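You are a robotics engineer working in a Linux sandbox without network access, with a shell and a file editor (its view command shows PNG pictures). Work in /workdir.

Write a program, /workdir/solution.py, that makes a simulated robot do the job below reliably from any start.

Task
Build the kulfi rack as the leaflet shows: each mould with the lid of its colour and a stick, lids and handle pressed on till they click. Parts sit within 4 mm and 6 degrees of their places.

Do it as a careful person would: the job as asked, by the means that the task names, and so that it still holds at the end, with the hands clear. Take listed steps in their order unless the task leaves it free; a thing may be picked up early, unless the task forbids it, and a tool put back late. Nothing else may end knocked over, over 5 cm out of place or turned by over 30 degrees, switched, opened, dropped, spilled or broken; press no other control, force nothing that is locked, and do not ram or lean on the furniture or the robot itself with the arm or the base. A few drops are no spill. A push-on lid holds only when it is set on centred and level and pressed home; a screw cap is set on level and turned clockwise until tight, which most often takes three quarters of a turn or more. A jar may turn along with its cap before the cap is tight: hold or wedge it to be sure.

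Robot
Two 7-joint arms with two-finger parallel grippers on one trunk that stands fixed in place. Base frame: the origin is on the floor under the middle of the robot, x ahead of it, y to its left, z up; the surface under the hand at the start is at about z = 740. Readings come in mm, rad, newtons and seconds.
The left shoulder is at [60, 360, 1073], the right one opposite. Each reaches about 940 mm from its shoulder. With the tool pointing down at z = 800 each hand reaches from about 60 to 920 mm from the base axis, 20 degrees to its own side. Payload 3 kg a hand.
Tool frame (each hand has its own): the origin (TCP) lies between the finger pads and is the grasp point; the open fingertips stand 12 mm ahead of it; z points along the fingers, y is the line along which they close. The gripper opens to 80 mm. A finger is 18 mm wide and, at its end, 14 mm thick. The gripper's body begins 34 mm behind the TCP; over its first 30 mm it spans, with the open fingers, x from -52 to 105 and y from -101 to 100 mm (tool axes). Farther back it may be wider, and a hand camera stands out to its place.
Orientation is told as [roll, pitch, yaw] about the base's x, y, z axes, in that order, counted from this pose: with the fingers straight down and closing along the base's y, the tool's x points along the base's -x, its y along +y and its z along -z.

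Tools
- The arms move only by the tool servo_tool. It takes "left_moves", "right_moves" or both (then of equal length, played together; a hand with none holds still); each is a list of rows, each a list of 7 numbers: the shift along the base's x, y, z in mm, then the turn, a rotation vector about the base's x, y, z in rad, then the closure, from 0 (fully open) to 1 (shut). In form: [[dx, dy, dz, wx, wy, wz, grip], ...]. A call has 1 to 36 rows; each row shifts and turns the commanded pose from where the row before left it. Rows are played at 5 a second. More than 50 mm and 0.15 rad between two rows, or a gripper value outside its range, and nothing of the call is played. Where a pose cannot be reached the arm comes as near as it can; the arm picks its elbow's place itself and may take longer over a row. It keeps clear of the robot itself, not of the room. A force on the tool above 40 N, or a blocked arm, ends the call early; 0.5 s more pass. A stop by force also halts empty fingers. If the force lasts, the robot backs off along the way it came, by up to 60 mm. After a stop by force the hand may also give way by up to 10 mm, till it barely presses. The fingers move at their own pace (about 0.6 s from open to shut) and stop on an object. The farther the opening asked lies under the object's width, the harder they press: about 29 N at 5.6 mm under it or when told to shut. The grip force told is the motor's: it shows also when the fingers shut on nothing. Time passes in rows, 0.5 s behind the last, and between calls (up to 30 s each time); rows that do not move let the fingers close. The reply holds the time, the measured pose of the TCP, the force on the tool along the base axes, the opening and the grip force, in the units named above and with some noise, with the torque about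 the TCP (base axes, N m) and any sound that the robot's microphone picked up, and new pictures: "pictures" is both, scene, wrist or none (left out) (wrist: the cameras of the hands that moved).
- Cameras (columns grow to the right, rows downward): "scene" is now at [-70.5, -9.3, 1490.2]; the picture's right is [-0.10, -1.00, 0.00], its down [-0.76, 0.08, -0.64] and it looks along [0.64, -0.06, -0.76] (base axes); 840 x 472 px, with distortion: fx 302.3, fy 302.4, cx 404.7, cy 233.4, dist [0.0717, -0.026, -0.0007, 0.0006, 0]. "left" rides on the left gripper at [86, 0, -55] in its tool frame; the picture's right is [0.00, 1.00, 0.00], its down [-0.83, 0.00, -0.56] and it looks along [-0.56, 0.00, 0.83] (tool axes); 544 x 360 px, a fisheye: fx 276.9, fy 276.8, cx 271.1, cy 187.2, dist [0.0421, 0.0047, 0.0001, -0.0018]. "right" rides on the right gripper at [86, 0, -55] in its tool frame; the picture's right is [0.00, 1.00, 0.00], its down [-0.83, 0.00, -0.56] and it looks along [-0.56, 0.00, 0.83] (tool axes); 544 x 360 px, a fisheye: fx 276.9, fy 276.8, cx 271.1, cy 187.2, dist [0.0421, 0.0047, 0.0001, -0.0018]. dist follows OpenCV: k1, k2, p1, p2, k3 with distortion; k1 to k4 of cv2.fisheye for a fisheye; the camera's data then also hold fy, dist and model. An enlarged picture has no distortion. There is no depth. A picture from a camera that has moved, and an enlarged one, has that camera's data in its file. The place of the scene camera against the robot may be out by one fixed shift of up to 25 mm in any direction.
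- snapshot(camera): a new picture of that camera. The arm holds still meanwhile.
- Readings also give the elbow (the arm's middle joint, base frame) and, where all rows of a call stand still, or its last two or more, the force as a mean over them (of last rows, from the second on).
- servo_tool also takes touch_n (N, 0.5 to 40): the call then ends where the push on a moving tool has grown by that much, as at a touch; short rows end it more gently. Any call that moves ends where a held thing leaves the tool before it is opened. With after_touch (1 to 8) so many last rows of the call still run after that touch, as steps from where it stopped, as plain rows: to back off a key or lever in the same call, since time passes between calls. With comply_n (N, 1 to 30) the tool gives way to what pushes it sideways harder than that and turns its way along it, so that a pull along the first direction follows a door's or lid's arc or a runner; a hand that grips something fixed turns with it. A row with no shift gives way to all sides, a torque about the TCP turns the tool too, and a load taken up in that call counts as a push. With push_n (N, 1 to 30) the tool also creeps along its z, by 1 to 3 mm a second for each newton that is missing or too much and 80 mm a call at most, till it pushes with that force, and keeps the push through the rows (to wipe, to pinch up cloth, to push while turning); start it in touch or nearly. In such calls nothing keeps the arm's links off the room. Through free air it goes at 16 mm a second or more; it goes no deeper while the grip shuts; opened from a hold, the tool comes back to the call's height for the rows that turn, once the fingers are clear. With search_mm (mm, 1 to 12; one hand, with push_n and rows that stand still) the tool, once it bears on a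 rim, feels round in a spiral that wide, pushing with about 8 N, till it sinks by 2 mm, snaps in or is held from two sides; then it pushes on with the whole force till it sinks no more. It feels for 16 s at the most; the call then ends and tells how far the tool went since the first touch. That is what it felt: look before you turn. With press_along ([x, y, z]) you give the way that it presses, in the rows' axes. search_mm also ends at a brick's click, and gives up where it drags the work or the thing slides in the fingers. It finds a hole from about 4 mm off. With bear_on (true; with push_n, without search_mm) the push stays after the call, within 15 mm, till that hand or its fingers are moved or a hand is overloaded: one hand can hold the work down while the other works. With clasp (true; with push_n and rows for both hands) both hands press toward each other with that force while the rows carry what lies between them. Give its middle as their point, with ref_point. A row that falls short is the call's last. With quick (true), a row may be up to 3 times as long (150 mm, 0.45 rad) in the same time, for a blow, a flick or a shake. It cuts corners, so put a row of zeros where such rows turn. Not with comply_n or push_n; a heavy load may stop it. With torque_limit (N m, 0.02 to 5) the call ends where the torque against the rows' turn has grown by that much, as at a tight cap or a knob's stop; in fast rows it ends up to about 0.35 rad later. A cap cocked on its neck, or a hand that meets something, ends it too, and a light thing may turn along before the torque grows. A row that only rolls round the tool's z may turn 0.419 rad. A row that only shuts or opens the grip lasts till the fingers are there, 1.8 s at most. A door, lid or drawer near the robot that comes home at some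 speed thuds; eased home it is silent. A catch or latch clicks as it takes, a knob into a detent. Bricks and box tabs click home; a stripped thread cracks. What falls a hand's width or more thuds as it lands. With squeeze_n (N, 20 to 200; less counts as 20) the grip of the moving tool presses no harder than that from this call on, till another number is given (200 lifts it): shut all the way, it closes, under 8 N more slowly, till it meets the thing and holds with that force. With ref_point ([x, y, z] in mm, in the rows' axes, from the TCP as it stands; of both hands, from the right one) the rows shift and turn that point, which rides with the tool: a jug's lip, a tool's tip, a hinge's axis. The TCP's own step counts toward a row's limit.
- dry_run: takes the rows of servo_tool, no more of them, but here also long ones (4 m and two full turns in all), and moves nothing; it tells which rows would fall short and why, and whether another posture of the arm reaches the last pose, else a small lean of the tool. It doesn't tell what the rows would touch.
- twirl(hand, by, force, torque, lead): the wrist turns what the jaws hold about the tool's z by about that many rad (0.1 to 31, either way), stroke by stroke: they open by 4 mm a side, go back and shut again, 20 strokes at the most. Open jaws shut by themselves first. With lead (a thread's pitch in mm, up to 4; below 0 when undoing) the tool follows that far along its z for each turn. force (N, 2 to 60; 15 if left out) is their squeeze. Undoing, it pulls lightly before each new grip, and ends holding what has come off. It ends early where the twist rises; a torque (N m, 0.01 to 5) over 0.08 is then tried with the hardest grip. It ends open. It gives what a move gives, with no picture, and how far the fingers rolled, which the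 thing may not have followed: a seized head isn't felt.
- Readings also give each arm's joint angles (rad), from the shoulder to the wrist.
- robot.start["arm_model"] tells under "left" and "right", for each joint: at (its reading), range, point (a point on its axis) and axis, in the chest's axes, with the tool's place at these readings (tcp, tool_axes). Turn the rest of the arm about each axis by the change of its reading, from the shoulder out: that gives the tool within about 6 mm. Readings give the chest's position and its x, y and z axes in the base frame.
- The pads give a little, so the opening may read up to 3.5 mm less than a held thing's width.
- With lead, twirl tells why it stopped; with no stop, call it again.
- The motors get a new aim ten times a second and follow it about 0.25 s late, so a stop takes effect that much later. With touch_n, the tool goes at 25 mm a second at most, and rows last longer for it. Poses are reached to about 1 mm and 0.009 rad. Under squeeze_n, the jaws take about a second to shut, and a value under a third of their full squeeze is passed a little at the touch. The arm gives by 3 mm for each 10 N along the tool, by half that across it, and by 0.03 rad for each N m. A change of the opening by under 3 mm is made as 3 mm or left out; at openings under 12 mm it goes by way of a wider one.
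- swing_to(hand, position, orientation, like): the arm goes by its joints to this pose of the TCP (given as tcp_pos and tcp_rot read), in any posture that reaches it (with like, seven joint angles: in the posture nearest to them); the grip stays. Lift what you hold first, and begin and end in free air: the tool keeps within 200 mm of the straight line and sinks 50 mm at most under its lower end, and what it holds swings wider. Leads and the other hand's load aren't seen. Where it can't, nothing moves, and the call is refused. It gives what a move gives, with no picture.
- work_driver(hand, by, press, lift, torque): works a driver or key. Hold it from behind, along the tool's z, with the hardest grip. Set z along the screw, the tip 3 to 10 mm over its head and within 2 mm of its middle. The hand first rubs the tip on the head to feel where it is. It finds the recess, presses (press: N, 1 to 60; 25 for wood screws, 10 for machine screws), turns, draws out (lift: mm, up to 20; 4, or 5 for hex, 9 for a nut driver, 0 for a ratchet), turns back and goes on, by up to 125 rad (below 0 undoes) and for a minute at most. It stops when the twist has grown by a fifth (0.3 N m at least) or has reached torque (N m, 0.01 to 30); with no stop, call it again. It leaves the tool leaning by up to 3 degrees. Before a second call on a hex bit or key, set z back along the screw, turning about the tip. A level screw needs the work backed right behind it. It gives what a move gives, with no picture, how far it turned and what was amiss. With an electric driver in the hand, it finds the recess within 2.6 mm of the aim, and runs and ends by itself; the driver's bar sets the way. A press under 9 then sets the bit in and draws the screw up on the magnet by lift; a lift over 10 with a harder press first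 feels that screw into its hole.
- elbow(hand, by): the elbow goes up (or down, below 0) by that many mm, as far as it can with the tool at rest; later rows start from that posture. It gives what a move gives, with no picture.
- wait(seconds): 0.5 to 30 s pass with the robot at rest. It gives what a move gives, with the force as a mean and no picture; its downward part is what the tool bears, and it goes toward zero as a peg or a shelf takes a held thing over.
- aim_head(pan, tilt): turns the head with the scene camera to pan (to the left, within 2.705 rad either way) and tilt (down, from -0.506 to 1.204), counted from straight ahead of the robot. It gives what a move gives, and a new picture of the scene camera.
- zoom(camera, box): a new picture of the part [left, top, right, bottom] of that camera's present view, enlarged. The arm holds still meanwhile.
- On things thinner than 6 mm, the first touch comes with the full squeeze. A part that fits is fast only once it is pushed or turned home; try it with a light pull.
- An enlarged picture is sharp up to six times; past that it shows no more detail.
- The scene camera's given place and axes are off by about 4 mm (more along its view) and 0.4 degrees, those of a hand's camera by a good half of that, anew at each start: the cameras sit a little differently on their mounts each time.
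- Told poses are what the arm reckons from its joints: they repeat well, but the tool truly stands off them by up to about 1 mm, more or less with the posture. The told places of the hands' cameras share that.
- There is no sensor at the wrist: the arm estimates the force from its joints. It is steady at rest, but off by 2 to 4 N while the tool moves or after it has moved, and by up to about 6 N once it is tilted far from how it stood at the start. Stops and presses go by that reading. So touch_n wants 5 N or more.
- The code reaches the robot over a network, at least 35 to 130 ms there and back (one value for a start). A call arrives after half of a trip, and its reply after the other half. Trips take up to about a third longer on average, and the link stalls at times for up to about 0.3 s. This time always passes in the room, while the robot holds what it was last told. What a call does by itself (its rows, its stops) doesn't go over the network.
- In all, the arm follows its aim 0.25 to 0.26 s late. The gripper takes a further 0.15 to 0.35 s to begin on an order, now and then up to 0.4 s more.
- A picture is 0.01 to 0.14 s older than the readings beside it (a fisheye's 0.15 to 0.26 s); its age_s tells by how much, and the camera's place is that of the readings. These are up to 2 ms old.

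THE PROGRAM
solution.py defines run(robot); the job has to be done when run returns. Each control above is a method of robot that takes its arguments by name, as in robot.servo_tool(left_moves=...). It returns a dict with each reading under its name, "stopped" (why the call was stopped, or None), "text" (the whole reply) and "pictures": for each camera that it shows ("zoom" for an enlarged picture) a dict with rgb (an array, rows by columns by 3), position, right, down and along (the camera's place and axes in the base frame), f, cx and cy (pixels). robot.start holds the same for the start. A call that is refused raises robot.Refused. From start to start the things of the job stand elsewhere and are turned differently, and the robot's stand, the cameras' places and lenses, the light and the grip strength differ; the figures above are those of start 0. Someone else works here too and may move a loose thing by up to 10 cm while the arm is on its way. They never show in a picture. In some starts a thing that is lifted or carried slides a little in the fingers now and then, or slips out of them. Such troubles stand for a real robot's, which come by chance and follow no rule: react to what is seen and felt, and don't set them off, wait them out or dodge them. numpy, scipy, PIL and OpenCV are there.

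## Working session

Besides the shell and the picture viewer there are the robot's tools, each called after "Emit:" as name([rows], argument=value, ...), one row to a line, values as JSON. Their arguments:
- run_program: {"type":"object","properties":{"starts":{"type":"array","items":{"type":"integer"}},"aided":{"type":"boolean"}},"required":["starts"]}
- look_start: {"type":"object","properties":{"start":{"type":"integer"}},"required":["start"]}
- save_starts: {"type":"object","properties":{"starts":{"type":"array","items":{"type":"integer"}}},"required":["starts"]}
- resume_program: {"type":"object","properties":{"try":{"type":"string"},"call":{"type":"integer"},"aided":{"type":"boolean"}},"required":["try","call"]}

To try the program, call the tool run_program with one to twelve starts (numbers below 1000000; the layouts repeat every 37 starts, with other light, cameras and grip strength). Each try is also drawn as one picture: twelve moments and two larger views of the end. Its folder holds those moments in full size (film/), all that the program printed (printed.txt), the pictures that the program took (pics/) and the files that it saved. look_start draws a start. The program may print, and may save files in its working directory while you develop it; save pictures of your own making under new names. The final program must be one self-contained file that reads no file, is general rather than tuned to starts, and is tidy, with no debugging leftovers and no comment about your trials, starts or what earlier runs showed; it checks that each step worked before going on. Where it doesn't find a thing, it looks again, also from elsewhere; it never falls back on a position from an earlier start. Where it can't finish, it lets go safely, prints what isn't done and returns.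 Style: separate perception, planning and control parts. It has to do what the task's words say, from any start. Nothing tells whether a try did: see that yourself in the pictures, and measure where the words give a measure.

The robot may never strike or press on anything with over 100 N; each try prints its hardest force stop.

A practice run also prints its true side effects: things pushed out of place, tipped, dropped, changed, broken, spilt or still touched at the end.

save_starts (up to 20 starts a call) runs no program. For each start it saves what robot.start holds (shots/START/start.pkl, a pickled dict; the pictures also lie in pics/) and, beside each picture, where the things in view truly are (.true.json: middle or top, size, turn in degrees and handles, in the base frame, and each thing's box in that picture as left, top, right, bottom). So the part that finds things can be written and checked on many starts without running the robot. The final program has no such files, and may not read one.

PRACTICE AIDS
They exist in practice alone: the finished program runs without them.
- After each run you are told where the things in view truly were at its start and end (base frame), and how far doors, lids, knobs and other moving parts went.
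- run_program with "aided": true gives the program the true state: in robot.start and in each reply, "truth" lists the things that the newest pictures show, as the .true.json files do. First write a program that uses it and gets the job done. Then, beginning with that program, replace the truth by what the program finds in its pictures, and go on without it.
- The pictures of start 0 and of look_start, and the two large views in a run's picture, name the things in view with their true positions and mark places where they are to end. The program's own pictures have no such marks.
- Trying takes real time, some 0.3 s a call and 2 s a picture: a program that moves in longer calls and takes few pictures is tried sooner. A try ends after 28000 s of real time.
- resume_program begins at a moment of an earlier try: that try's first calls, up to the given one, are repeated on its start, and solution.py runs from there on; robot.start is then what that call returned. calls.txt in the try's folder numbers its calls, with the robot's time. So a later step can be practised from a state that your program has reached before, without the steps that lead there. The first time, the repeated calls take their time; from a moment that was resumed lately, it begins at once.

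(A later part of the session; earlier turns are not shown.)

```bash
cd /workdir; ls -la . src dev; cat build.sh; cat src/a_geometry.py
```

```text
.:
total 112
drwxr-xr-x  9 agent agent  4096 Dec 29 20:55 .
drwxr-xr-x 22 root  root   4096 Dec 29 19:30 ..
drwxr-xr-x  2 agent agent  4096 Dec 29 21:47 __pycache__
-rwxr-xr-x  1 agent agent   213 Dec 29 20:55 build.sh
drwxr-xr-x  3 agent agent  4096 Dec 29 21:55 dev
-rw-r--r--  1 agent agent   775 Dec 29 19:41 mont.py
drwxr-xr-x  2 agent agent  4096 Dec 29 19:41 pics
drwxr-xr-x 43 agent agent  4096 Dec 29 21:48 runs
drwxr-xr-x 39 agent agent  4096 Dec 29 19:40 shots
-rw-r--r--  1 agent agent 64615 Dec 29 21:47 solution.py
drwxr-xr-x  2 agent agent  4096 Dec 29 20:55 src
drwxr-xr-x  3 agent agent  4096 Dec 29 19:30 start0
-rw-r--r--  1 agent agent   884 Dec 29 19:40 tab.py

dev:
total 140
drwxr-xr-x 3 agent agent  4096 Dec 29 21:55 .
drwxr-xr-x 9 agent agent  4096 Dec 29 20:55 ..
-rw-r--r-- 1 agent agent  6122 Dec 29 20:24 cal.json
-rw-r--r-- 1 agent agent  4077 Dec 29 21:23 debug.py
-rw-r--r-- 1 agent agent  2177 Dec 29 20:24 dims.py
-rw-r--r-- 1 agent agent  1479 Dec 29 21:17 fits.py
-rw-r--r-- 1 agent agent   413 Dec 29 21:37 last.py
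-rw-r--r-- 1 agent agent  3766 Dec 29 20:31 leaf.json
-rw-r--r-- 1 agent agent 10701 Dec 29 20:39 leaf37.json
-rw-r--r-- 1 agent agent  1585 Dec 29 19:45 lib0.py
-rw-r--r-- 1 agent agent  2370 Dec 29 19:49 lib1.py
-rw-r--r-- 1 agent agent  1725 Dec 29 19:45 rect.py
-rw-r--r-- 1 agent agent  1100 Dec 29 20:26 scene.json
drwxr-xr-x 2 agent agent  4096 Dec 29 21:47 src_v1
-rw-r--r-- 1 agent agent  1430 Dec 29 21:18 t10.py
-rw-r--r-- 1 agent agent   616 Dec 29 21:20 t11.py
-rw-r--r-- 1 agent agent  1343 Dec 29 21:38 t12.py
-rw-r--r-- 1 agent agent  1422 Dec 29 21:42 t13.py
-rw-r--r-- 1 agent agent   995 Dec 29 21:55 t14.py
-rw-r--r-- 1 agent agent   688 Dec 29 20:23 t2.py
-rw-r--r-- 1 agent agent  2056 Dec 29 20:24 t3.py
-rw-r--r-- 1 agent agent  2000 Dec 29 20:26 t4.py
-rw-r--r-- 1 agent agent  1636 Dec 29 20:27 t5.py
-rw-r--r-- 1 agent agent  2948 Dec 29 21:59 t6.py
-rw-r--r-- 1 agent agent  1379 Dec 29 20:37 t7.py
-rw-r--r-- 1 agent agent   580 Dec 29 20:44 t8.py
-rw-r--r-- 1 agent agent   812 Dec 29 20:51 t9.py
-rw-r--r-- 1 agent agent  1248 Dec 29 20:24 t_cal.py
-rw-r--r-- 1 agent agent  1900 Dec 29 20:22 util.py
-rw-r--r-- 1 agent agent   365 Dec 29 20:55 x_dry.py
-rw-r--r-- 1 agent agent  2109 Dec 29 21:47 x_post.py
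-rw-r--r-- 1 agent agent   905 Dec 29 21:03 x_skip.py

src:
total 96
drwxr-xr-x 2 agent agent  4096 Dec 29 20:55 .
drwxr-xr-x 9 agent agent  4096 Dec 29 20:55 ..
-rw-r--r-- 1 agent agent 14245 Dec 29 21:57 a_geometry.py
-rw-r--r-- 1 agent agent 13470 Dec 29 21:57 b_fit.py
-rw-r--r-- 1 agent agent 11002 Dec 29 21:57 c_find.py
-rw-r--r-- 1 agent agent 19350 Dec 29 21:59 d_plan.py
-rw-r--r-- 1 agent agent  5799 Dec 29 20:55 e_control.py
-rw-r--r-- 1 agent agent 15491 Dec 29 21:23 f_job.py
#!/bin/bash
# ./build.sh [debug [extra files]]
cd /workdir; cat src/*.py > solution.py
if [ "$1" = debug ]; then cat dev/debug.py "${@:2}" >> solution.py; fi
python3 -m py_compile solution.py && wc -l solution.py
"""Builds the kulfi rack: posts, deck, moulds, lids, sticks and handle, in the leaflet's order.

The file has five parts: geometry (shapes of the parts and of the hand), perception (finding and
measuring parts in pictures), planning (choosing arm, grip and way), control (moving the arms)
and the job itself. Lengths are in mm and angles in rad; poses are 4 x 4 matrices.
"""
import copy
import heapq
import itertools
from collections import Counter
from dataclasses import dataclass, replace

import cv2
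import numpy as np
from scipy import ndimage
from scipy.optimize import least_squares
from scipy.spatial import ConvexHull, cKDTree
from scipy.spatial.transform import Rotation

# ======================================================================================
# Geometry
# ======================================================================================

TABLE = 740.0
UP = np.array([0.0, 0.0, 1.0])
DEG = np.pi / 180


def make_pose(position=(0, 0, 0), turn=(0, 0, 0)):
    """The pose with this position and this rotation vector."""
    pose = np.eye(4)
    pose[:3, :3] = Rotation.from_rotvec(turn).as_matrix()
    pose[:3, 3] = position
    return pose


def upright(x, y, z, yaw=0.0):
    return make_pose((x, y, z), (0, 0, yaw))


def shifted(pose, shift):
    return make_pose(shift) @ pose


def raised(pose, height):
    return shifted(pose, height * UP)


def facing_away(pose):
    """The pose of a symmetric long part in which its y points away from the robot."""
    return pose if pose[:2, 1] @ pose[:2, 3] > 0 else pose @ upright(0, 0, 0, np.pi)


def carry(pose, points):
    """Points given in the frame of a pose, as seen from outside."""
    return np.asarray(points, float) @ pose[:3, :3].T + pose[:3, 3]


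def inside_frame(pose, points):
    """Points given from outside, as seen in the frame of a pose."""
    return (np.asarray(points, float) - pose[:3, 3]) @ pose[:3, :3]


def yaw_of(pose):
    return np.arctan2(pose[1, 0], pose[0, 0])


def lean_of(pose):
    return np.arccos(np.clip(pose[2, 2], -1, 1))


def wrap(angle):
    return (angle + np.pi) % (2 * np.pi) - np.pi


def unit(vectors):
    return vectors / (np.linalg.norm(vectors, axis=-1, keepdims=True) + 1e-9)


def dot(first, second):
    return (first * second).sum(-1)


def spread(xs, ys, zs):
    return np.array(list(itertools.product(xs, ys, zs)), float)


def circle(radius, z, spacing, centre=(0, 0)):
    """Points and tangents round a level circle."""
    a = np.linspace(0, 2 * np.pi, max(14, int(2 * np.pi * radius / spacing)), endpoint=False)
    points = np.c_[centre[0] + radius * np.cos(a), centre[1] + radius * np.sin(a), a * 0 + z]
    return points, np.c_[-np.sin(a), np.cos(a), a * 0]


def segment(start, end, spacing):
    """Points and tangents along a straight line, without its ends."""
    start, along = np.asarray(start, float), np.subtract(end, start)
    count = max(2, int(np.linalg.norm(along) / spacing))
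    steps = (np.arange(count)[:, None] + 0.5) / count
    return start + steps * along, np.tile(unit(along), (count, 1))


class Lathe:
    """A solid of revolution. Wall and bore are lists of (z, radius); rims show as edges."""

    def __init__(self, wall, rims=(), bore=None, at=(0, 0, 0), turn=(0, 0, 0), outline=True):
        self.wall, self.rims, self.outline = np.array(wall, float), rims, outline
        self.bore = None if bore is None else np.array(bore, float)
        self.pose = make_pose(at, turn)

    def curves(self, eye, spacing):
        found = [circle(r, z, spacing) for z, r in self.rims]
        bearing, distance = np.arctan2(eye[1], eye[0]), np.hypot(eye[0], eye[1]) + 1e-6
        for (z0, r0), (z1, r1) in zip(self.wall, self.wall[1:]):
            if not self.outline or z1 - z0 < 4:
                continue
            cosine = (r0 + (r1 - r0) * (eye[2] - z0) / (z1 - z0)) / distance
            if abs(cosine) < 0.95:
                for a in bearing + np.array([-1, 1]) * np.arccos(cosine):
                    c, s = np.cos(a), np.sin(a)
                    found.append(segment((r0 * c, r0 * s, z0), (r1 * c, r1 * s, z1), spacing))
        return found

    def contains(self, points):
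        radius, z = np.hypot(points[..., 0], points[..., 1]), points[..., 2]
        within = (z > self.wall[0, 0] + 0.1) & (z < self.wall[-1, 0] - 0.1)
        within &= radius < np.interp(z, *self.wall.T) - 0.1
        if self.bore is not None:
            within &= radius > np.interp(z, *self.bore.T) + 0.1
        return within

    def balls(self):
        low, high = self.wall[0, 0], self.wall[-1, 0]
        levels = np.linspace(low + 1, high - 1, int((high - low) / 9) + 2)
        found = []
        for z, r in zip(levels, np.interp(levels, *self.wall.T)):
            if r < 5:
                found.append([[0, 0, z, r]])
            else:
                ring = circle(r - 1, z, 9)[0][::1 if r > 10 else 2]
                found.append(np.c_[ring, np.ones(len(ring))])
        return np.vstack(found)


class Plate:
    """A flat box from z = 0 up. Holes are (x, radius) along its middle line."""

    def __init__(self, size, corner=0, holes=(), at=(0, 0, 0), turn=(0, 0, 0), underside=True):
        self.half, self.top = np.array(size[:2]) / 2, size[2]
        self.levels = (0, self.top) if underside else (self.top,)
        self.corner, self.holes, self.pose = corner, holes, make_pose(at, turn)

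    def curves(self, eye, spacing):
        (a, b), c = self.half, self.corner
        found = []
        for z in self.levels:
            found += [circle(r, z, spacing, (x, 0)) for x, r in self.holes]
            for s in (-1, 1):
                found.append(segment((c - a, s * b, z), (a - c, s * b, z), 2 * spacing))
                found.append(segment((s * a, c - b, z), (s * a, b - c, z), spacing))
        return found

    def contains(self, points):
        x, y, z = np.moveaxis(points, -1, 0)
        within = (abs(x) < self.half[0] - 0.1) & (abs(y) < self.half[1] - 0.1)
        within &= (z > 0.1) & (z < self.top - 0.1)
        for centre, radius in self.holes:
            within &= np.hypot(x - centre, y) > radius + 0.1
        return within

    def balls(self):
        spacing = np.clip(self.half[1] / 8, 9, 30)
        x, y = np.meshgrid(*[np.linspace(-h, h, int(2 * h / spacing) + 2) for h in self.half])
        top = np.c_[x.ravel(), y.ravel(), np.full(x.size, self.top - 0.5)]
        return np.c_[top, np.full(x.size, 0.5)][self.contains(top * (0.99, 0.99, 1))]


class Shape:
    """A part made of solids. Its edges are sampled at the given spacing."""

    def __init__(self, solids, spacing):
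        self.solids, self.spacing = solids, spacing
        clouds = [(solid.pose, solid.balls()) for solid in solids]
        self.balls = np.vstack([np.c_[carry(pose, b[:, :3]), b[:, 3]] for pose, b in clouds])
        self.middle = (self.balls[:, :3].min(0) + self.balls[:, :3].max(0)) / 2
        self.radius = np.linalg.norm(self.balls[:, :3] - self.middle, axis=1).max() + 5
        self.round = len(solids) == 1 and isinstance(solids[0], Lathe)

    def edges(self, eye):
        """Points and tangents of the edges as seen from the eye, hidden ones included."""
        points, tangents = [], []
        for solid in self.solids:
            for along, tangent in solid.curves(inside_frame(solid.pose, eye), self.spacing):
                points.append(carry(solid.pose, along))
                tangents.append(tangent @ solid.pose[:3, :3].T)
        return np.vstack(points), np.vstack(tangents)

    def contains(self, points):
        return np.any([s.contains(inside_frame(s.pose, points)) for s in self.solids], axis=0)


PIN_PLACES = (-122.0, 122.0)
MOULD_PLACES = {"orange": -81.0, "green": -27.0, "pink": 27.0, "purple": 81.0}
POST_STANDS = spread((-36, 36), [0], [8])
STICK_STANDS = spread((-54, -18, 18, 54), [40], [8])
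DECK_STAND, HANDLE_STAND = (0, 0, 20), (0, 45.5, 9)
BAR_HEIGHT = 103.5
LEAFLET_LEAN = 29 * DEG

BASE = Shape(
    [Plate((276, 84, 10), corner=14)]
    + [Lathe([(10, 11), (26, 11)], [(26, 11), (26, 8), (24.5, 6.5)], at=(x, 0, 0),
             bore=[(24.5, 6.5), (26, 8)]) for x in PIN_PLACES], 2.5)
POST = Shape([Lathe([(0, 5.5), (0.6, 6), (16, 6), (16.01, 9), (48, 9), (48.01, 4), (64, 4),
                     (68, 1.5)], [(0.3, 5.8), (16, 9), (48, 9)])], 1.5)
DECK = Shape([Plate((272, 54, 3.5), at=(0, 0, 1.5), holes=[(x, 4.7) for x in PIN_PLACES]
                    + [(x, 19.35) for x in MOULD_PLACES.values()])], 3)
MOULD = Shape([Lathe([(0, 14.3), (85, 21)],
                     [(0, 14.3), (56.7, 18.9), (73.2, 20.2), (85, 21), (85, 20.1), (77.5, 19.95)],
                     bore=[(77, -1), (77.1, 20), (85, 20.1)])], 2.5)
LID = Shape([Lathe([(0, 23.5), (12, 23.5), (12.01, 7.5), (19, 7.5)],
                   [(0, 23.5), (12, 23.5), (19, 7.5), (17.1, 3.1)],
                   bore=[(17.1, 3.1), (19, 5)])], 2)
STICK = Shape([Lathe([(0, 2.5), (125, 2.5)], [(0, 2.5), (125, 2.5)])], 3)
HANDLE = Shape(
    [Lathe([(0, 8.8), (22, 8.8), (22.01, 3), (92, 3)], [(0, 8.8), (22, 8.8)], at=(x, 0, 0))
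     for x in PIN_PLACES]
    + [Lathe([(-115, 3), (-44.51, 3), (-44.5, 7.6), (44.5, 7.6), (44.51, 3), (115, 3)],
             [(-44.5, 7.6), (44.5, 7.6)], at=(0, 0, BAR_HEIGHT), turn=(0, np.pi / 2, 0))], 2.5)
HOLDER = Shape(
    [Plate((150, 76, 8), corner=8, at=(0, 19, 0))]
    + [Lathe([(0, 8), (35, 8)], [(35, 8)], at=stand) for stand in STICK_STANDS]
    + [Lathe([(0, 10), (10, 10)], [(10, 10)], at=stand) for stand in POST_STANDS], 3)
TRAY = Shape(
    [Plate((278, 90, 8), corner=6, at=(0, 18, 0))]
    + [Plate((8, 58, 12), at=(x, 1, 8)) for x in (-54, 54)]
    + [Lathe([(8, 4), (21, 4)], [(21, 4)], at=(x, HANDLE_STAND[1], 0)) for x in PIN_PLACES], 3)
LEAFLET = Shape([Plate((420, 300, 8), turn=(np.pi / 2 - LEAFLET_LEAN, 0, 0), underside=False,
                       at=carry(make_pose(turn=(-LEAFLET_LEAN, 0, 0)), (0, 8, 150)))], 8)
LEAFLET_PROP = Shape([Plate((420, 265, 2), at=(0, 165, 131), turn=(-1.43, 0, 0))], 50)
WALL = Shape([Plate((1600, 560, 2), at=(0, 0, 280), turn=(np.pi / 2, 0, 0))], 50)


@dataclass(eq=False)
class Thing:
    """Something on the table, with the pose where it was last seen.

    The carrier is the thing that it sits in. If it is missing, lost_at tells where to look first.
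    """
    name: str
    shape: Shape
    pose: np.ndarray
    colour: str = ""
    carrier: "Thing" = None
    lost_at: np.ndarray = None

    @property
    def middle(self):
        return carry(self.pose, self.shape.middle)

    @property
    def points(self):
        return carry(self.pose, self.shape.balls[:, :3])

    @property
    def lost(self):
        return self.lost_at is not None or (self.carrier is not None and self.carrier.lost)

    def balls(self):
        return np.c_[self.points, self.shape.balls[:, 3]]

    def contains(self, points):
        near = np.linalg.norm(points - self.middle, axis=-1) < self.shape.radius
        near[near] = self.shape.contains(inside_frame(self.pose, points[near]))
        return near


class World:
    """The things on the table, and the part of the table that belongs to the job."""

    def __init__(self):
        self.things = []
        self.borders = None

    def add(self, *fields, **more):
        self.things.append(Thing(*fields, **more))
        return self.things[-1]

    def others(self, *left_out):
        return [thing for thing in self.things if thing not in left_out]

    def riders(self, carrier):
        return [thing for thing in self.things if thing.carrier is carrier]

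    def blockers(self, *left_out):
        """The things that may hide something from a camera."""
        return [thing for thing in self.others(*left_out)
                if not thing.lost and thing.shape not in (WALL, LEAFLET_PROP)]

    def assembly(self, carrier):
        """A thing and all that sits in it, as one thing."""
        solids = list(carrier.shape.solids)
        for rider in self.riders(carrier):
            for solid in map(copy.copy, rider.shape.solids if rider.lost_at is None else ()):
                solid.pose = np.linalg.inv(carrier.pose) @ rider.pose @ solid.pose
                solids.append(solid)
        return replace(carrier, shape=Shape(solids, carrier.shape.spacing))

    def move(self, thing, pose):
        """Takes note of where a thing was seen; what sits in it goes along."""
        for rider in self.riders(thing):
            rider.pose = pose @ np.linalg.inv(thing.pose) @ rider.pose
        thing.pose, thing.lost_at = pose, None

    def mark_out(self):
        """Takes the ground that the job's things stand on as the place where it may work."""
        points = np.vstack([thing.points for thing in self.blockers()])
        self.borders = ConvexHull(points[points[:, 2] < TABLE + 30, :2]).equations

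    def overhang(self, points):
        """How far each point lies outside that place."""
        return (points[..., :2] @ self.borders[:, :2].T + self.borders[:, 2]).max(-1)


# The hand as boxes in the tool frame, each given by two corners.
HAND_BODY = np.array([
    [(-22, -102, -104), (22, 102, -35)], [(-32, -50, -104), (32, 50, -60)],
    [(-53, -18, -86), (-20, 18, -44)], [(20, -18, -90), (111, 18, -46)],
    [(-30, -88, -145), (30, 88, -104)], [(-48, -48, -290), (48, 48, -104)]], float)


def finger_boxes(gap):
    inner = gap / 2
    one = np.array([[(-9, inner, -8), (9, inner + 15, 12)],
                    [(-10, inner + 1, -36), (10, inner + 26, -8)]])
    other = one.copy()
    other[:, :, 1] = -one[:, ::-1, 1]
    return np.vstack([one, other])


def box_distance(boxes, points):
    """Distance of each point from the nearest box; below zero inside."""
    over = abs(points[..., None, :] - boxes.mean(1)) - (boxes[:, 1] - boxes[:, 0]) / 2
    return (np.linalg.norm(np.maximum(over, 0), axis=-1) + np.minimum(over.max(-1), 0)).min(-1)


@dataclass
class Fingers:
    """The fingers of a hand, as something that hides parts from a camera."""
    pose: np.ndarray
    gap: float

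    def contains(self, points):
        near = np.linalg.norm(points - self.pose[:3, 3], axis=-1) < 80
        local = inside_frame(self.pose, points[near])
        near[near] = box_distance(finger_boxes(self.gap), local) < 0
        return near
```

```bash
cd /workdir; cat src/b_fit.py
```

```text
# ======================================================================================
# Perception: measuring a part by its edges
# ======================================================================================

# Colours as (middle and half width of the hue in degrees), saturation range, value range.
PAINTS = {
    "orange": ((30, 16), (0.64, 2), (0.3, 2)), "green": ((103, 52), (0.26, 2), (0.18, 2)),
    "pink": ((347, 24), (0.17, 0.66), (0.35, 2)), "purple": ((285, 36), (0.2, 2), (0.15, 2)),
    "red": ((2, 13), (0.58, 2), (0.25, 2)), "pale": ((0, 999), (-1, 0.27), (0.36, 2)),
    "black": ((0, 999), (-1, 2), (-1, 0.25)), "straw": ((38, 22), (0.25, 0.75), (0.25, 2))}
DIRECTIONS = 12
RAY_STEPS = np.r_[np.geomspace(0.4, 20, 20), np.arange(24, 330, 4.0)]


class View:
    """A picture, the camera that took it and the fingers before that camera.

    The correction mends the told pose of the camera.
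    """

    def __init__(self, picture, correction=np.eye(4), fingers=()):
        self.picture, self.fingers = picture, fingers
        self.rgb = np.asarray(picture["rgb"], np.float32)
        self.told = make_pose(picture["position"])
        axes = np.array([picture[axis] for axis in ("right", "down", "along")]).T
        self.told[:3, :3] = Rotation.from_matrix(axes).as_matrix()
        self.pose = self.told @ correction
        self._evidence, self._smooth, self._paint = {}, {}, {}

    @property
    def eye(self):
        return self.pose[:3, 3]

    def project(self, points):
        picture, model = self.picture, self.picture.get("model")
        x, y, z = np.moveaxis(inside_frame(self.pose, points), -1, 0)
        z = np.maximum(z, 1.0)
        x, y = x / z, y / z
        if model == "fisheye":
            radius = np.hypot(x, y) + 1e-9
            angle = np.arctan(radius)
            gain = angle * np.polyval([*picture["dist"][::-1], 1], angle ** 2) / radius
            x, y = x * gain, y * gain
        elif model is not None:
            k1, k2, p1, p2, k3 = picture["dist"]
            r2 = np.minimum(x * x + y * y, 3.0)
            gain = 1 + k1 * r2 + k2 * r2 ** 2 + k3 * r2 ** 3
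            x, y = (x * gain + 2 * p1 * x * y + p2 * (r2 + 2 * x * x),
                    y * gain + p1 * (r2 + 2 * y * y) + 2 * p2 * x * y)
        return np.stack([picture["f"] * x + picture["cx"] - 0.5,
                         picture.get("fy", picture["f"]) * y + picture["cy"] - 0.5], -1)

    def shows(self, pixels, border=3):
        height, width = self.rgb.shape[:2]
        return ((pixels >= border) & (pixels < (width - border, height - border))).all(-1)

    def scale(self, points):
        """Pixels per mm at these points."""
        return self.picture["f"] / np.linalg.norm(points - self.eye, axis=-1)

    def smooth(self, sigma):
        if sigma not in self._smooth:
            self._smooth[sigma] = cv2.GaussianBlur(self.rgb, (0, 0), sigma)
        return self._smooth[sigma]

    def paint(self, name):
        """A map, from 0 to 1, of how well each pixel has the named colour."""
        if name not in self._paint:
            hsv = cv2.cvtColor(self.smooth(0.8) / 255, cv2.COLOR_RGB2HSV)
            hue, saturation, value = cv2.split(hsv)
            (middle, width), *bands = PAINTS[name]
            share = np.clip((width - abs((hue - middle + 180) % 360 - 180)) / 8 + 0.5, 0, 1)
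            for channel, (low, high) in zip((saturation, value), bands):
                share *= np.clip(np.minimum(channel - low, high - channel) / 0.1 + 0.5, 0, 1)
            if name == "straw":
                share *= self.thin_lines()
            self._paint[name] = share
        return self._paint[name]

    def thin_lines(self):
        """A map, from 0 to 1, of the thin things that are brighter than what lies round them."""
        green = self.smooth(0.8)[..., 1]
        size = 2 * int(5 * self.picture["f"] / (self.eye[2] - TABLE)) + 3
        ground = cv2.morphologyEx(green, cv2.MORPH_OPEN, np.ones((size, size), np.uint8))
        return np.clip(((green + 1) / (ground + 1) - 1.04) / 0.12, 0, 1)

    def evidence(self, shrink):
        """For each direction a map, from 0 to 1, of how clearly an edge faces that way."""
        if shrink not in self._evidence:
            small = cv2.resize(self.rgb, None, fx=1 / shrink, fy=1 / shrink,
                               interpolation=cv2.INTER_AREA)
            gy, gx = np.gradient(cv2.GaussianBlur(small, (0, 0), 0.8), axis=(0, 1))
            xx, xy, yy = (gx * gx).sum(-1), (gx * gy).sum(-1), (gy * gy).sum(-1)
            maps = []
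            for a in np.arange(DIRECTIONS) * np.pi / DIRECTIONS:
                c, s = float(np.cos(a)), float(np.sin(a))
                across = np.maximum(c * c * xx + 2 * c * s * xy + s * s * yy, 0)
                maps.append(across / (across + 6 * (xx + yy - across) + 60))
            self._evidence[shrink] = np.array(maps)
        return self._evidence[shrink]


def visible_edges(view, thing, others):
    """Those edge points of a thing that the view shows, with their normals in the picture."""
    points, tangents = thing.shape.edges(inside_frame(thing.pose, view.eye))
    world = carry(thing.pose, points)
    pixels = view.project(world)
    along = unit(view.project(carry(thing.pose, points + 0.2 * tangents)) - pixels)
    steps = RAY_STEPS[RAY_STEPS < np.linalg.norm(thing.middle - view.eye)]
    rays = world[:, None] + steps[:, None] * unit(view.eye - world)[:, None]
    seen = view.shows(pixels)
    for blocker in [thing, *others, *view.fingers]:
        seen[seen] = ~blocker.contains(rays[seen]).any(1)
    return points[seen], along[seen] @ np.array([[0, 1.0], [-1, 0]])


@dataclass
class Matches:
    """Edge points of a shape, and where a view shows an edge next to each of them."""
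    view: View
    points: np.ndarray
    normals: np.ndarray
    pixels: np.ndarray
    weights: np.ndarray
    scale: np.ndarray

    def misses(self, pose):
        """How far, in mm, each point lies beside its edge if the shape has this pose."""
        off = self.view.project(carry(pose, self.points)) - self.pixels
        return (off * self.normals).sum(1) / self.scale


def match_edges(view, pose, points, normals, reach):
    """Looks for the nearest clear edge within reach (mm) across each edge point."""
    world = carry(pose, points)
    pixels, scale = view.project(world), view.scale(world)
    span = max(2.5, reach * np.median(scale))
    offsets = np.linspace(-1.5 * span, 1.5 * span, 2 * int(min(3 * span, 24)) + 1)
    step = offsets[1] - offsets[0]
    image = view.smooth(0.8 if step < 0.9 else 1.5)
    beside = normals[:, ::-1] * (1, -1)
    profiles = 0
    for side in (-1.5, 0, 1.5):
        grid = (pixels + side * beside)[:, None] + offsets[:, None] * normals[:, None]
        profiles += cv2.remap(image, grid.astype(np.float32), None, cv2.INTER_CUBIC,
                              borderMode=cv2.BORDER_REPLICATE) / 3
    slope = np.linalg.norm(np.gradient(profiles, step, axis=1), axis=2)
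    before, here, after = slope[:, :-2], slope[:, 1:-1], slope[:, 2:]
    merit = ((here >= before) & (here > after)) * np.sqrt(here)
    merit *= np.exp(-(offsets[1:-1] / span) ** 2)
    best = np.arange(len(points)), merit.argmax(1)
    bend = np.minimum(before[best] - 2 * here[best] + after[best], -1e-6)
    offset = offsets[1:-1][best[1]] + step * np.clip((before[best] - after[best]) / bend / 2, -1, 1)
    weights = (merit[best] > 0) * here[best] ** 2 / (here[best] ** 2 + 3.5 ** 2)
    return Matches(view, points, normals, pixels + offset[:, None] * normals, weights, scale)


def solve(residuals, sigmas, start, tolerance):
    """The parameters that make the residuals small, outliers aside, and stay near zero."""
    sigmas = np.asarray(sigmas, float)

    def robust(scaled):
        misses, weights = residuals(scaled * sigmas)
        damped = misses / np.sqrt(1 + (misses / tolerance) ** 2)
        return np.r_[weights * damped / 0.7, scaled]

    return least_squares(robust, start / sigmas, method="lm", max_nfev=120).x * sigmas


@dataclass
class Freedom:
    """How a thing may lie off its assumed pose: shifts along and turns about a frame's axes.

    The whole of each range is searched; each sigma tells how far off it is expected to be.
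    """
    frame: np.ndarray
    ranges: tuple
    sigmas: tuple

    def move(self, pose, by):
        return self.frame @ make_pose(by[:3], by[3:]) @ np.linalg.inv(self.frame) @ pose


@dataclass
class Fit:
    """A pose for a thing. The quality is the share of its edges that were found there."""
    pose: np.ndarray
    quality: float = 0.0


def edge_evidence(view, world, normals, step):
    """For each of many placings of the edge points, the evidence for them in a view."""
    shrink = max(1, round(0.7 * step * float(view.scale(world[len(world) // 2, 0]))))
    maps = view.evidence(shrink)
    cells = np.rint((view.project(world) + 0.5) / shrink - 0.5).astype(int)
    cells = np.clip(cells, 0, (maps.shape[2] - 1, maps.shape[1] - 1))
    facing = np.rint(np.arctan2(normals[:, 1], normals[:, 0]) / np.pi * DIRECTIONS).astype(int)
    return maps[facing % DIRECTIONS, cells[..., 1], cells[..., 0]]


def scan(views, thing, freedom, edges, count):
    """Tries the whole range of the freedom coarsely; gives the best few offsets, and the step."""
    to_frame = np.linalg.inv(freedom.frame) @ thing.pose
    local = carry(to_frame, np.vstack([points for points, _ in edges]))
    ranges = np.array(freedom.ranges, float)
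    levers = np.r_[1, 1, 1, [np.linalg.norm(np.cross(a, local), axis=1).mean() for a in np.eye(3)]]
    step = max(0.8, 1 / min(float(view.scale(thing.middle)) for view in views))
    while np.prod(2 * np.ceil(ranges * levers / step) + 1) > 16000:
        step *= 1.15
    counts = np.ceil(ranges * levers / step).astype(int)
    axes = [np.linspace(-r, r, 2 * n + 1) for r, n in zip(ranges, counts)]
    offsets = np.stack(np.meshgrid(*axes, indexing="ij"), -1).reshape(-1, 6)
    turns = Rotation.from_rotvec(offsets[:, 3:]).as_matrix().transpose(0, 2, 1)
    some, evidence = slice(None, None, max(1, len(local) // 130)), []
    for view, (points, normals) in zip(views, edges):
        if len(points):
            moved = carry(to_frame, points[some]) @ turns + offsets[:, None, :3]
            evidence.append(edge_evidence(view, carry(freedom.frame, moved), normals[some], step))
    score = np.hstack(evidence).mean(1) - 0.01 * ((offsets / freedom.sigmas) ** 2).sum(1)
    grid = score.reshape(2 * counts + 1)
    peaks = np.flatnonzero(grid == ndimage.maximum_filter(grid, np.where(counts > 0, 5, 1)))
    return offsets[peaks[np.argsort(-score[peaks])[:count]]], step


def refine(views, thing, freedom, others, offset, step):
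    """Draws a thing onto the edges near it; gives its offset and the quality of the fit."""
    for turn, reach in enumerate((2 * step, 1.4 * step, step, 0.6, 0.5)):
        pose = freedom.move(thing.pose, offset)
        if turn % 2 == 0:
            edges = [visible_edges(view, replace(thing, pose=pose), others) for view in views]
        matches = [match_edges(view, pose, points, normals, reach)
                   for view, (points, normals) in zip(views, edges) if len(points) > 5]
        if not matches:
            return offset, 0.0
        weights = np.concatenate([match.weights for match in matches])
        tolerance = max(0.5 * reach, 0.7 / np.median(matches[0].scale))

        def residuals(by):
            moved = freedom.move(thing.pose, by)
            return np.concatenate([match.misses(moved) for match in matches]), weights

        offset = solve(residuals, freedom.sigmas, offset, tolerance)
    return offset, np.mean(weights * np.exp(-0.5 * (residuals(offset)[0] / tolerance) ** 2))


def measure(views, thing, freedom, others=(), tries=3):
    """Fits a thing to the views, in which the other things may hide some of it."""
    edges = [visible_edges(view, thing, others) for view in views]
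    if max(len(points) for points, _ in edges) < 12:
        return Fit(thing.pose)
    starts, step = scan(views, thing, freedom, edges, tries)
    fits = [refine(views, thing, freedom, others, start, step) for start in starts]
    scores = [quality - 0.01 * np.sum((offset / freedom.sigmas) ** 2) for offset, quality in fits]
    offset, quality = fits[np.argmax(scores)]
    return Fit(freedom.move(thing.pose, offset), quality)


def calibrate(sightings, level):
    """The camera correction that makes all sightings of the deck agree, and the deck's pose.

    Each sighting is a view and the deck's pose as measured in it. The deck lies at that level.
    Also gives by how much the sightings still differ.
    """
    ends = np.array([(x, 0, 5) for x in PIN_PLACES])
    seen = [inside_frame(view.pose, carry(pose, ends)) for view, pose in sightings]
    first = sightings[0][1]

    def unpack(p):
        return (make_pose(p[:3], p[3:6]),
                upright(first[0, 3] + p[6], first[1, 3] + p[7], level, yaw_of(first) + p[8]))

    def residuals(p):
        correction, pose = unpack(p)
        misses = [carry(view.told @ correction, points) - carry(pose, ends)
                  for (view, _), points in zip(sightings, seen)]
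        return np.ravel(misses), 1.4

    offset = np.zeros(9)
    for tolerance in (20.0, 1.5):
        offset = solve(residuals, (2, 2, 4, 0.004, 0.004, 0.004, 30, 30, 1), offset, tolerance)
    return *unpack(offset), np.sqrt(np.mean(residuals(offset)[0] ** 2))
```

```bash
cd /workdir; cat src/c_find.py
```

```text
# ======================================================================================
# Perception: finding a part anywhere in a picture
# ======================================================================================

@dataclass(eq=False)
class Stance:
    """A way for a part to rest, and the colours that it then shows.

    Each probe is (points of the part, colour, whether they should have it); no colour means the
    part's own. The part looks the same again after the given turn about the vertical. With no
    turn it is round, and its points are given with x toward the camera.
    """
    rest: np.ndarray
    probes: list
    turn: float = 0.0

    def at(self, height):
        """The same stance on something of this height."""
        return replace(self, rest=raised(self.rest, height))


def resting(shape, turn=(0, 0, 0)):
    """The pose of a shape that is turned so and rests on the table over the origin."""
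    thing = Thing("", shape, make_pose(turn=turn))
    balls = thing.balls()
    lowest = (balls[:, 2] - balls[:, 3]).min() if any(turn) else 0
    return shifted(thing.pose, (*-thing.middle[:2], TABLE - lowest))


def on_leaflet(xs, heights):
    return np.array([(x, h * np.sin(LEAFLET_LEAN), h * np.cos(LEAFLET_LEAN))
                     for x in xs for h in heights])


def handle_tipped(angle):
    return Stance(resting(HANDLE, (angle * DEG, 0, 0)), [
        (spread((-36, -12, 12, 36), [0], [BAR_HEIGHT]), "red", True),
        (np.vstack([spread(PIN_PLACES, [0], (7, 15)), [(0, 0, BAR_HEIGHT)]]), "red", True),
        (spread((-60, 60), [0], [BAR_HEIGHT]), "red", False)], 2 * np.pi if angle else np.pi)


ON_TABLE = upright(0, 0, TABLE)
ON_SIDE = (0, np.pi / 2, 0)

DECK_FLAT = Stance(ON_TABLE, [
    (spread((-108, 0, 108), (-17, 17), [5]), "pale", True),
    (spread(MOULD_PLACES.values(), (-6, 6), [4]), "pale", False),
    (spread((-130, -54, 54, 130), (-19, 19), [5]), "pale", True),
    (np.vstack([spread((-100, 0, 100), (-38, 38), [3]), spread((-148, 148), (-15, 15), [3])]),
     "pale", False)], np.pi)
BASE_FLAT = Stance(ON_TABLE, [
    (spread((-100, 0, 100), (-30, 30), [10]), "pale", True),
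    (spread((-128, -81, -27, 27, 81, 128), (-28, 0, 28), [10]), "pale", True),
    (spread((-100, -35, 35, 100), (-53, 53), [8]), "pale", False),
    (spread((-150, 150), (-25, 25), [8]), "pale", False)], np.pi)
HOLDER_FULL = Stance(ON_TABLE, [
    *[(stand + spread([0], [0], (22, 29, 36)), "black", True) for stand in POST_STANDS],
    (spread((-58, -12, 0, 12, 58), (-12, 12), [37]), "black", False)], 2 * np.pi)
LEAFLET_STANDING = Stance(ON_TABLE, [
    (on_leaflet((-195, -10, 195), [8]), "pale", True),
    (spread((-190, -120, -40, 40, 120, 190), [-14], [0]), "pale", False),
    (on_leaflet((-200, 200), (25, 60, 100, 150, 220)), "pale", True),
    (np.vstack([on_leaflet((-224, 224), [4]), spread((-224, 224), [-8], [0])]), "pale", False)],
    2 * np.pi)
POST_STANDING = Stance(ON_TABLE, [
    (spread([6], (-4, 4), (22, 30, 38)), "black", True),
    (spread([0], (-17, 17), (22, 38)), "black", False)])
POST_LYING = Stance(resting(POST, ON_SIDE), [
    (spread([-3], (-3, 3), (21, 32, 43)), "black", True),
    (spread([0], (-17, 17), (21, 32, 43)), "black", False)], 2 * np.pi)
MOULD_STANDING = Stance(ON_TABLE, [
    (circle(11, 85, 9)[0], "", True),
    (np.array([(19, 0, 70), (16.5, 9.5, 70), (16.5, -9.5, 70)]), "", True),
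    (spread([16], (-5, 0, 5), (25, 42)), "", False),
    (np.vstack([spread((-8, 4), (-29, 29), [85]), [(-30, 0, 85)]]), "", False)])
MOULD_LYING = Stance(resting(MOULD, (0, np.pi / 2 - np.arctan(6.7 / 85), 0)), [
    (np.vstack([spread([-19], [0], (61, 69)), spread([-15], (-12, 12), (61, 69))]), "", True),
    (np.vstack([spread([-15], (-6, 0, 6), (8, 22, 36, 50)), [(-20, 0, 80)]]), "pale", True),
    (spread([0], (-31, 31), (20, 65)), "", False)], 2 * np.pi)
LID_FLAT = Stance(ON_TABLE, [
    (circle(17, 12, 9)[0], "", True),
    (np.vstack([spread((-8, 8), (-31, 31), [6]), [(31, 0, 0), (-31, 0, 12)]]), "", False)])
LID_OVERTURNED = Stance(resting(LID, (np.pi, 0, 0)), [
    (circle(17, 0, 9)[0], "", True),
    (np.vstack([spread((-8, 8), (-31, 31), [6]), [(33, 0, 12), (-31, 0, 0)]]), "", False)])
LID_ON_EDGE = Stance(resting(LID, ON_SIDE), [
    (np.vstack([spread([-12], (-17, 17), [6]), spread([-22], (-7, 7), [6])]), "", True),
    (np.vstack([spread([0], (-33, 33), [6]), spread([0], [0], (-26, 38))]), "", False)], 2 * np.pi)
STICK_LYING = Stance(resting(STICK, ON_SIDE), [
    (spread([0], [0], (8, 62, 117)), "straw", True),
    (spread([0], [0], np.linspace(5, 120, 12)), "straw", True),
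    (spread([0], [0], (-16, -9, 134, 141)), "straw", False)], np.pi)
HANDLE_STANDING, HANDLE_LYING = handle_tipped(0), handle_tipped(90)

# The stances in which each shape is looked for; the first is the one that it has at the start.
STANCES = {
    BASE: [BASE_FLAT], HOLDER: [HOLDER_FULL], LEAFLET: [LEAFLET_STANDING], TRAY: [],
    DECK: [DECK_FLAT.at(DECK_STAND[2]), DECK_FLAT],
    POST: [POST_STANDING.at(8), POST_LYING],
    MOULD: [MOULD_STANDING, MOULD_LYING],
    LID: [LID_FLAT, LID_OVERTURNED, LID_ON_EDGE],
    STICK: [STICK_LYING],
    HANDLE: [HANDLE_STANDING.at(HANDLE_STAND[2]), HANDLE_STANDING.at(40), HANDLE_LYING,
             HANDLE_LYING.at(14), *[handle_tipped(angle).at(4) for angle in (20, 40, 60, 75)]]}


def span_of(thing):
    """How far a thing reaches out sideways from its middle."""
    return np.linalg.norm((thing.points - thing.middle)[:, :2], axis=1).max()


def colour_score(view, stance, colour, x, y, yaw):
    """For each place and turn, how well the colours there match the stance's probes."""
    score, live = np.ones(len(x)), np.arange(len(x))
    for points, paint, wanted in stance.probes:
        cos, sin = np.cos(yaw[live, None]), np.sin(yaw[live, None])
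        px, py, pz = carry(stance.rest, points).T
        world = np.stack(np.broadcast_arrays(x[live, None] + cos * px - sin * py,
                                             y[live, None] + sin * px + cos * py, pz), -1)
        pixels = np.rint(view.project(world)).astype(int)
        shown = view.shows(pixels, 0)
        pixels[~shown] = 0
        share = view.paint(paint or colour)[pixels[..., 1], pixels[..., 0]]
        score[live] *= np.where(shown, share if wanted else 1 - share, 0.4 * (not wanted)).mean(1)
        live = live[score[live] > 0.15]
    return np.where(score > 0.15, score, 0)


def spot(view, thing, stance, centre, radius):
    """Yields the likeliest poses of a thing near the centre, judged by colour alone."""
    span = span_of(replace(thing, pose=stance.rest))
    step = 3.5 if span < 100 else 6.0
    x, y = np.mgrid[-radius:radius:step, -radius:radius:step].reshape(2, -1)
    x, y = np.array([x, y])[:, np.hypot(x, y) < radius] + np.array(centre)[:2, None]
    if stance.turn:
        yaws = np.arange(0, stance.turn, 1.2 * step / span)
        scores = np.array([colour_score(view, stance, thing.colour, x, y, np.full(len(x), yaw))
                           for yaw in yaws])
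    else:
        yaws = np.arctan2(view.eye[1] - y, view.eye[0] - x)
        scores = colour_score(view, stance, thing.colour, x, y, yaws)[None]
    turns, places = np.nonzero(scores)
    scores = scores[turns, places]
    x, y, yaws = x[places], y[places], yaws[turns if stance.turn else places]
    while scores.any():
        best = scores.argmax()
        yield scores[best], upright(x[best], y[best], 0, yaws[best]) @ stance.rest
        same = np.hypot(x - x[best], y - y[best]) < 20
        scores[same & (abs(wrap(yaws - yaws[best])) < np.pi / 2)] = 0


def resting_freedom(thing, reach, height=0.3):
    """Freedom of a thing that rests on something: it may lie off sideways and be turned."""
    spins = thing.shape.round and abs(thing.pose[2, 2]) > 0.98
    turn = 0 if spins else min(reach / span_of(thing), 0.3)
    return Freedom(make_pose(thing.middle), (reach, reach, height * (height > 2), 0, 0, turn),
                   (2 * reach, 2 * reach, height, 0.002, 0.002, 2 * turn + 1e-3))


def loose_freedom(thing, view):
    """Freedom of a thing that one view has shown, and that may lean or lie on something."""
    ray = unit(view.eye - thing.middle)
    across = unit(np.cross(thing.pose[:3, 2 if thing.shape.round else 0], ray))
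    frame = make_pose(thing.middle)
    frame[:3, :3] = np.c_[across, np.cross(ray, across), ray]
    dip = min(16 / thing.shape.radius, 0.4)
    return Freedom(frame, (0, 0, 20, dip, 0.25 * (not thing.shape.round), 0),
                   (8, 8, 25, 0.4, 0.05 if thing.shape.round else 0.4, 0.2))


def is_hidden(view, thing, others):
    """Whether most of a thing's upper side lies behind other things or outside the view."""
    top = thing.points[thing.points[:, 2] >= np.median(thing.points[:, 2]) - 0.1][::3]
    rays = top[:, None] + RAY_STEPS[:, None] * unit(view.eye - top)[:, None]
    hidden = [other.contains(rays).any(1) for other in [*others, *view.fingers]]
    return np.any([~view.shows(view.project(top)), *hidden], axis=0).mean() > 0.6


def is_taken(thing, others):
    """Whether another thing is known to be at this thing's place."""
    return any(np.linalg.norm(other.middle - thing.middle) < 14 for other in others
               if other.shape is thing.shape or other.colour == thing.colour != "")


def find(view, thing, stance, centre, radius, others=(), height=0.3):
    """Where the view may show the thing near the centre, the best fit first."""
    fits = []
    for colours, pose in itertools.islice(spot(view, thing, stance, centre, radius), 25):
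        guess = replace(thing, pose=pose)
        if len(fits) == 6 or any(fit.quality > 0.9 * colours ** 0.5 for fit in fits):
            break
        if not is_hidden(view, guess, others) and not is_taken(guess, others):
            freedom = resting_freedom(guess, 10, height)
            fit = measure([view], guess, freedom, others, tries=1 + (stance.turn > 0))
            fits.append(Fit(fit.pose, fit.quality * colours ** 0.5))
    return best_of(fits)


def best_of(fits):
    return sorted(fits, key=lambda fit: -fit.quality)


def confirm(views, thing, guess, others):
    """Fits a guess from the first view to all views: as it was if that holds, else freely."""
    thing = replace(thing, pose=guess.pose)
    rested = measure(views, thing, resting_freedom(thing, 4), others, tries=1)
    loose = measure(views, thing, loose_freedom(thing, views[0]), others)
    return loose if loose.quality > rested.quality + 0.06 else rested


def wall_distance(view, leaflet):
    """How far behind the leaflet's foot the pale wall stands, judged by the table's back edge."""
    depths = np.arange(190, 300, 5)
    points = carry(leaflet, spread((270, 290, 310), depths, [0]))
    pixels = np.rint(view.project(points)).astype(int)
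    shown = view.shows(pixels, 0)
    pixels[~shown] = 0
    pale = np.where(shown, view.paint("pale")[pixels[:, 1], pixels[:, 0]], 1).reshape(3, -1)
    return depths[np.argmax(pale.mean(0) > 0.5)] + 18
```

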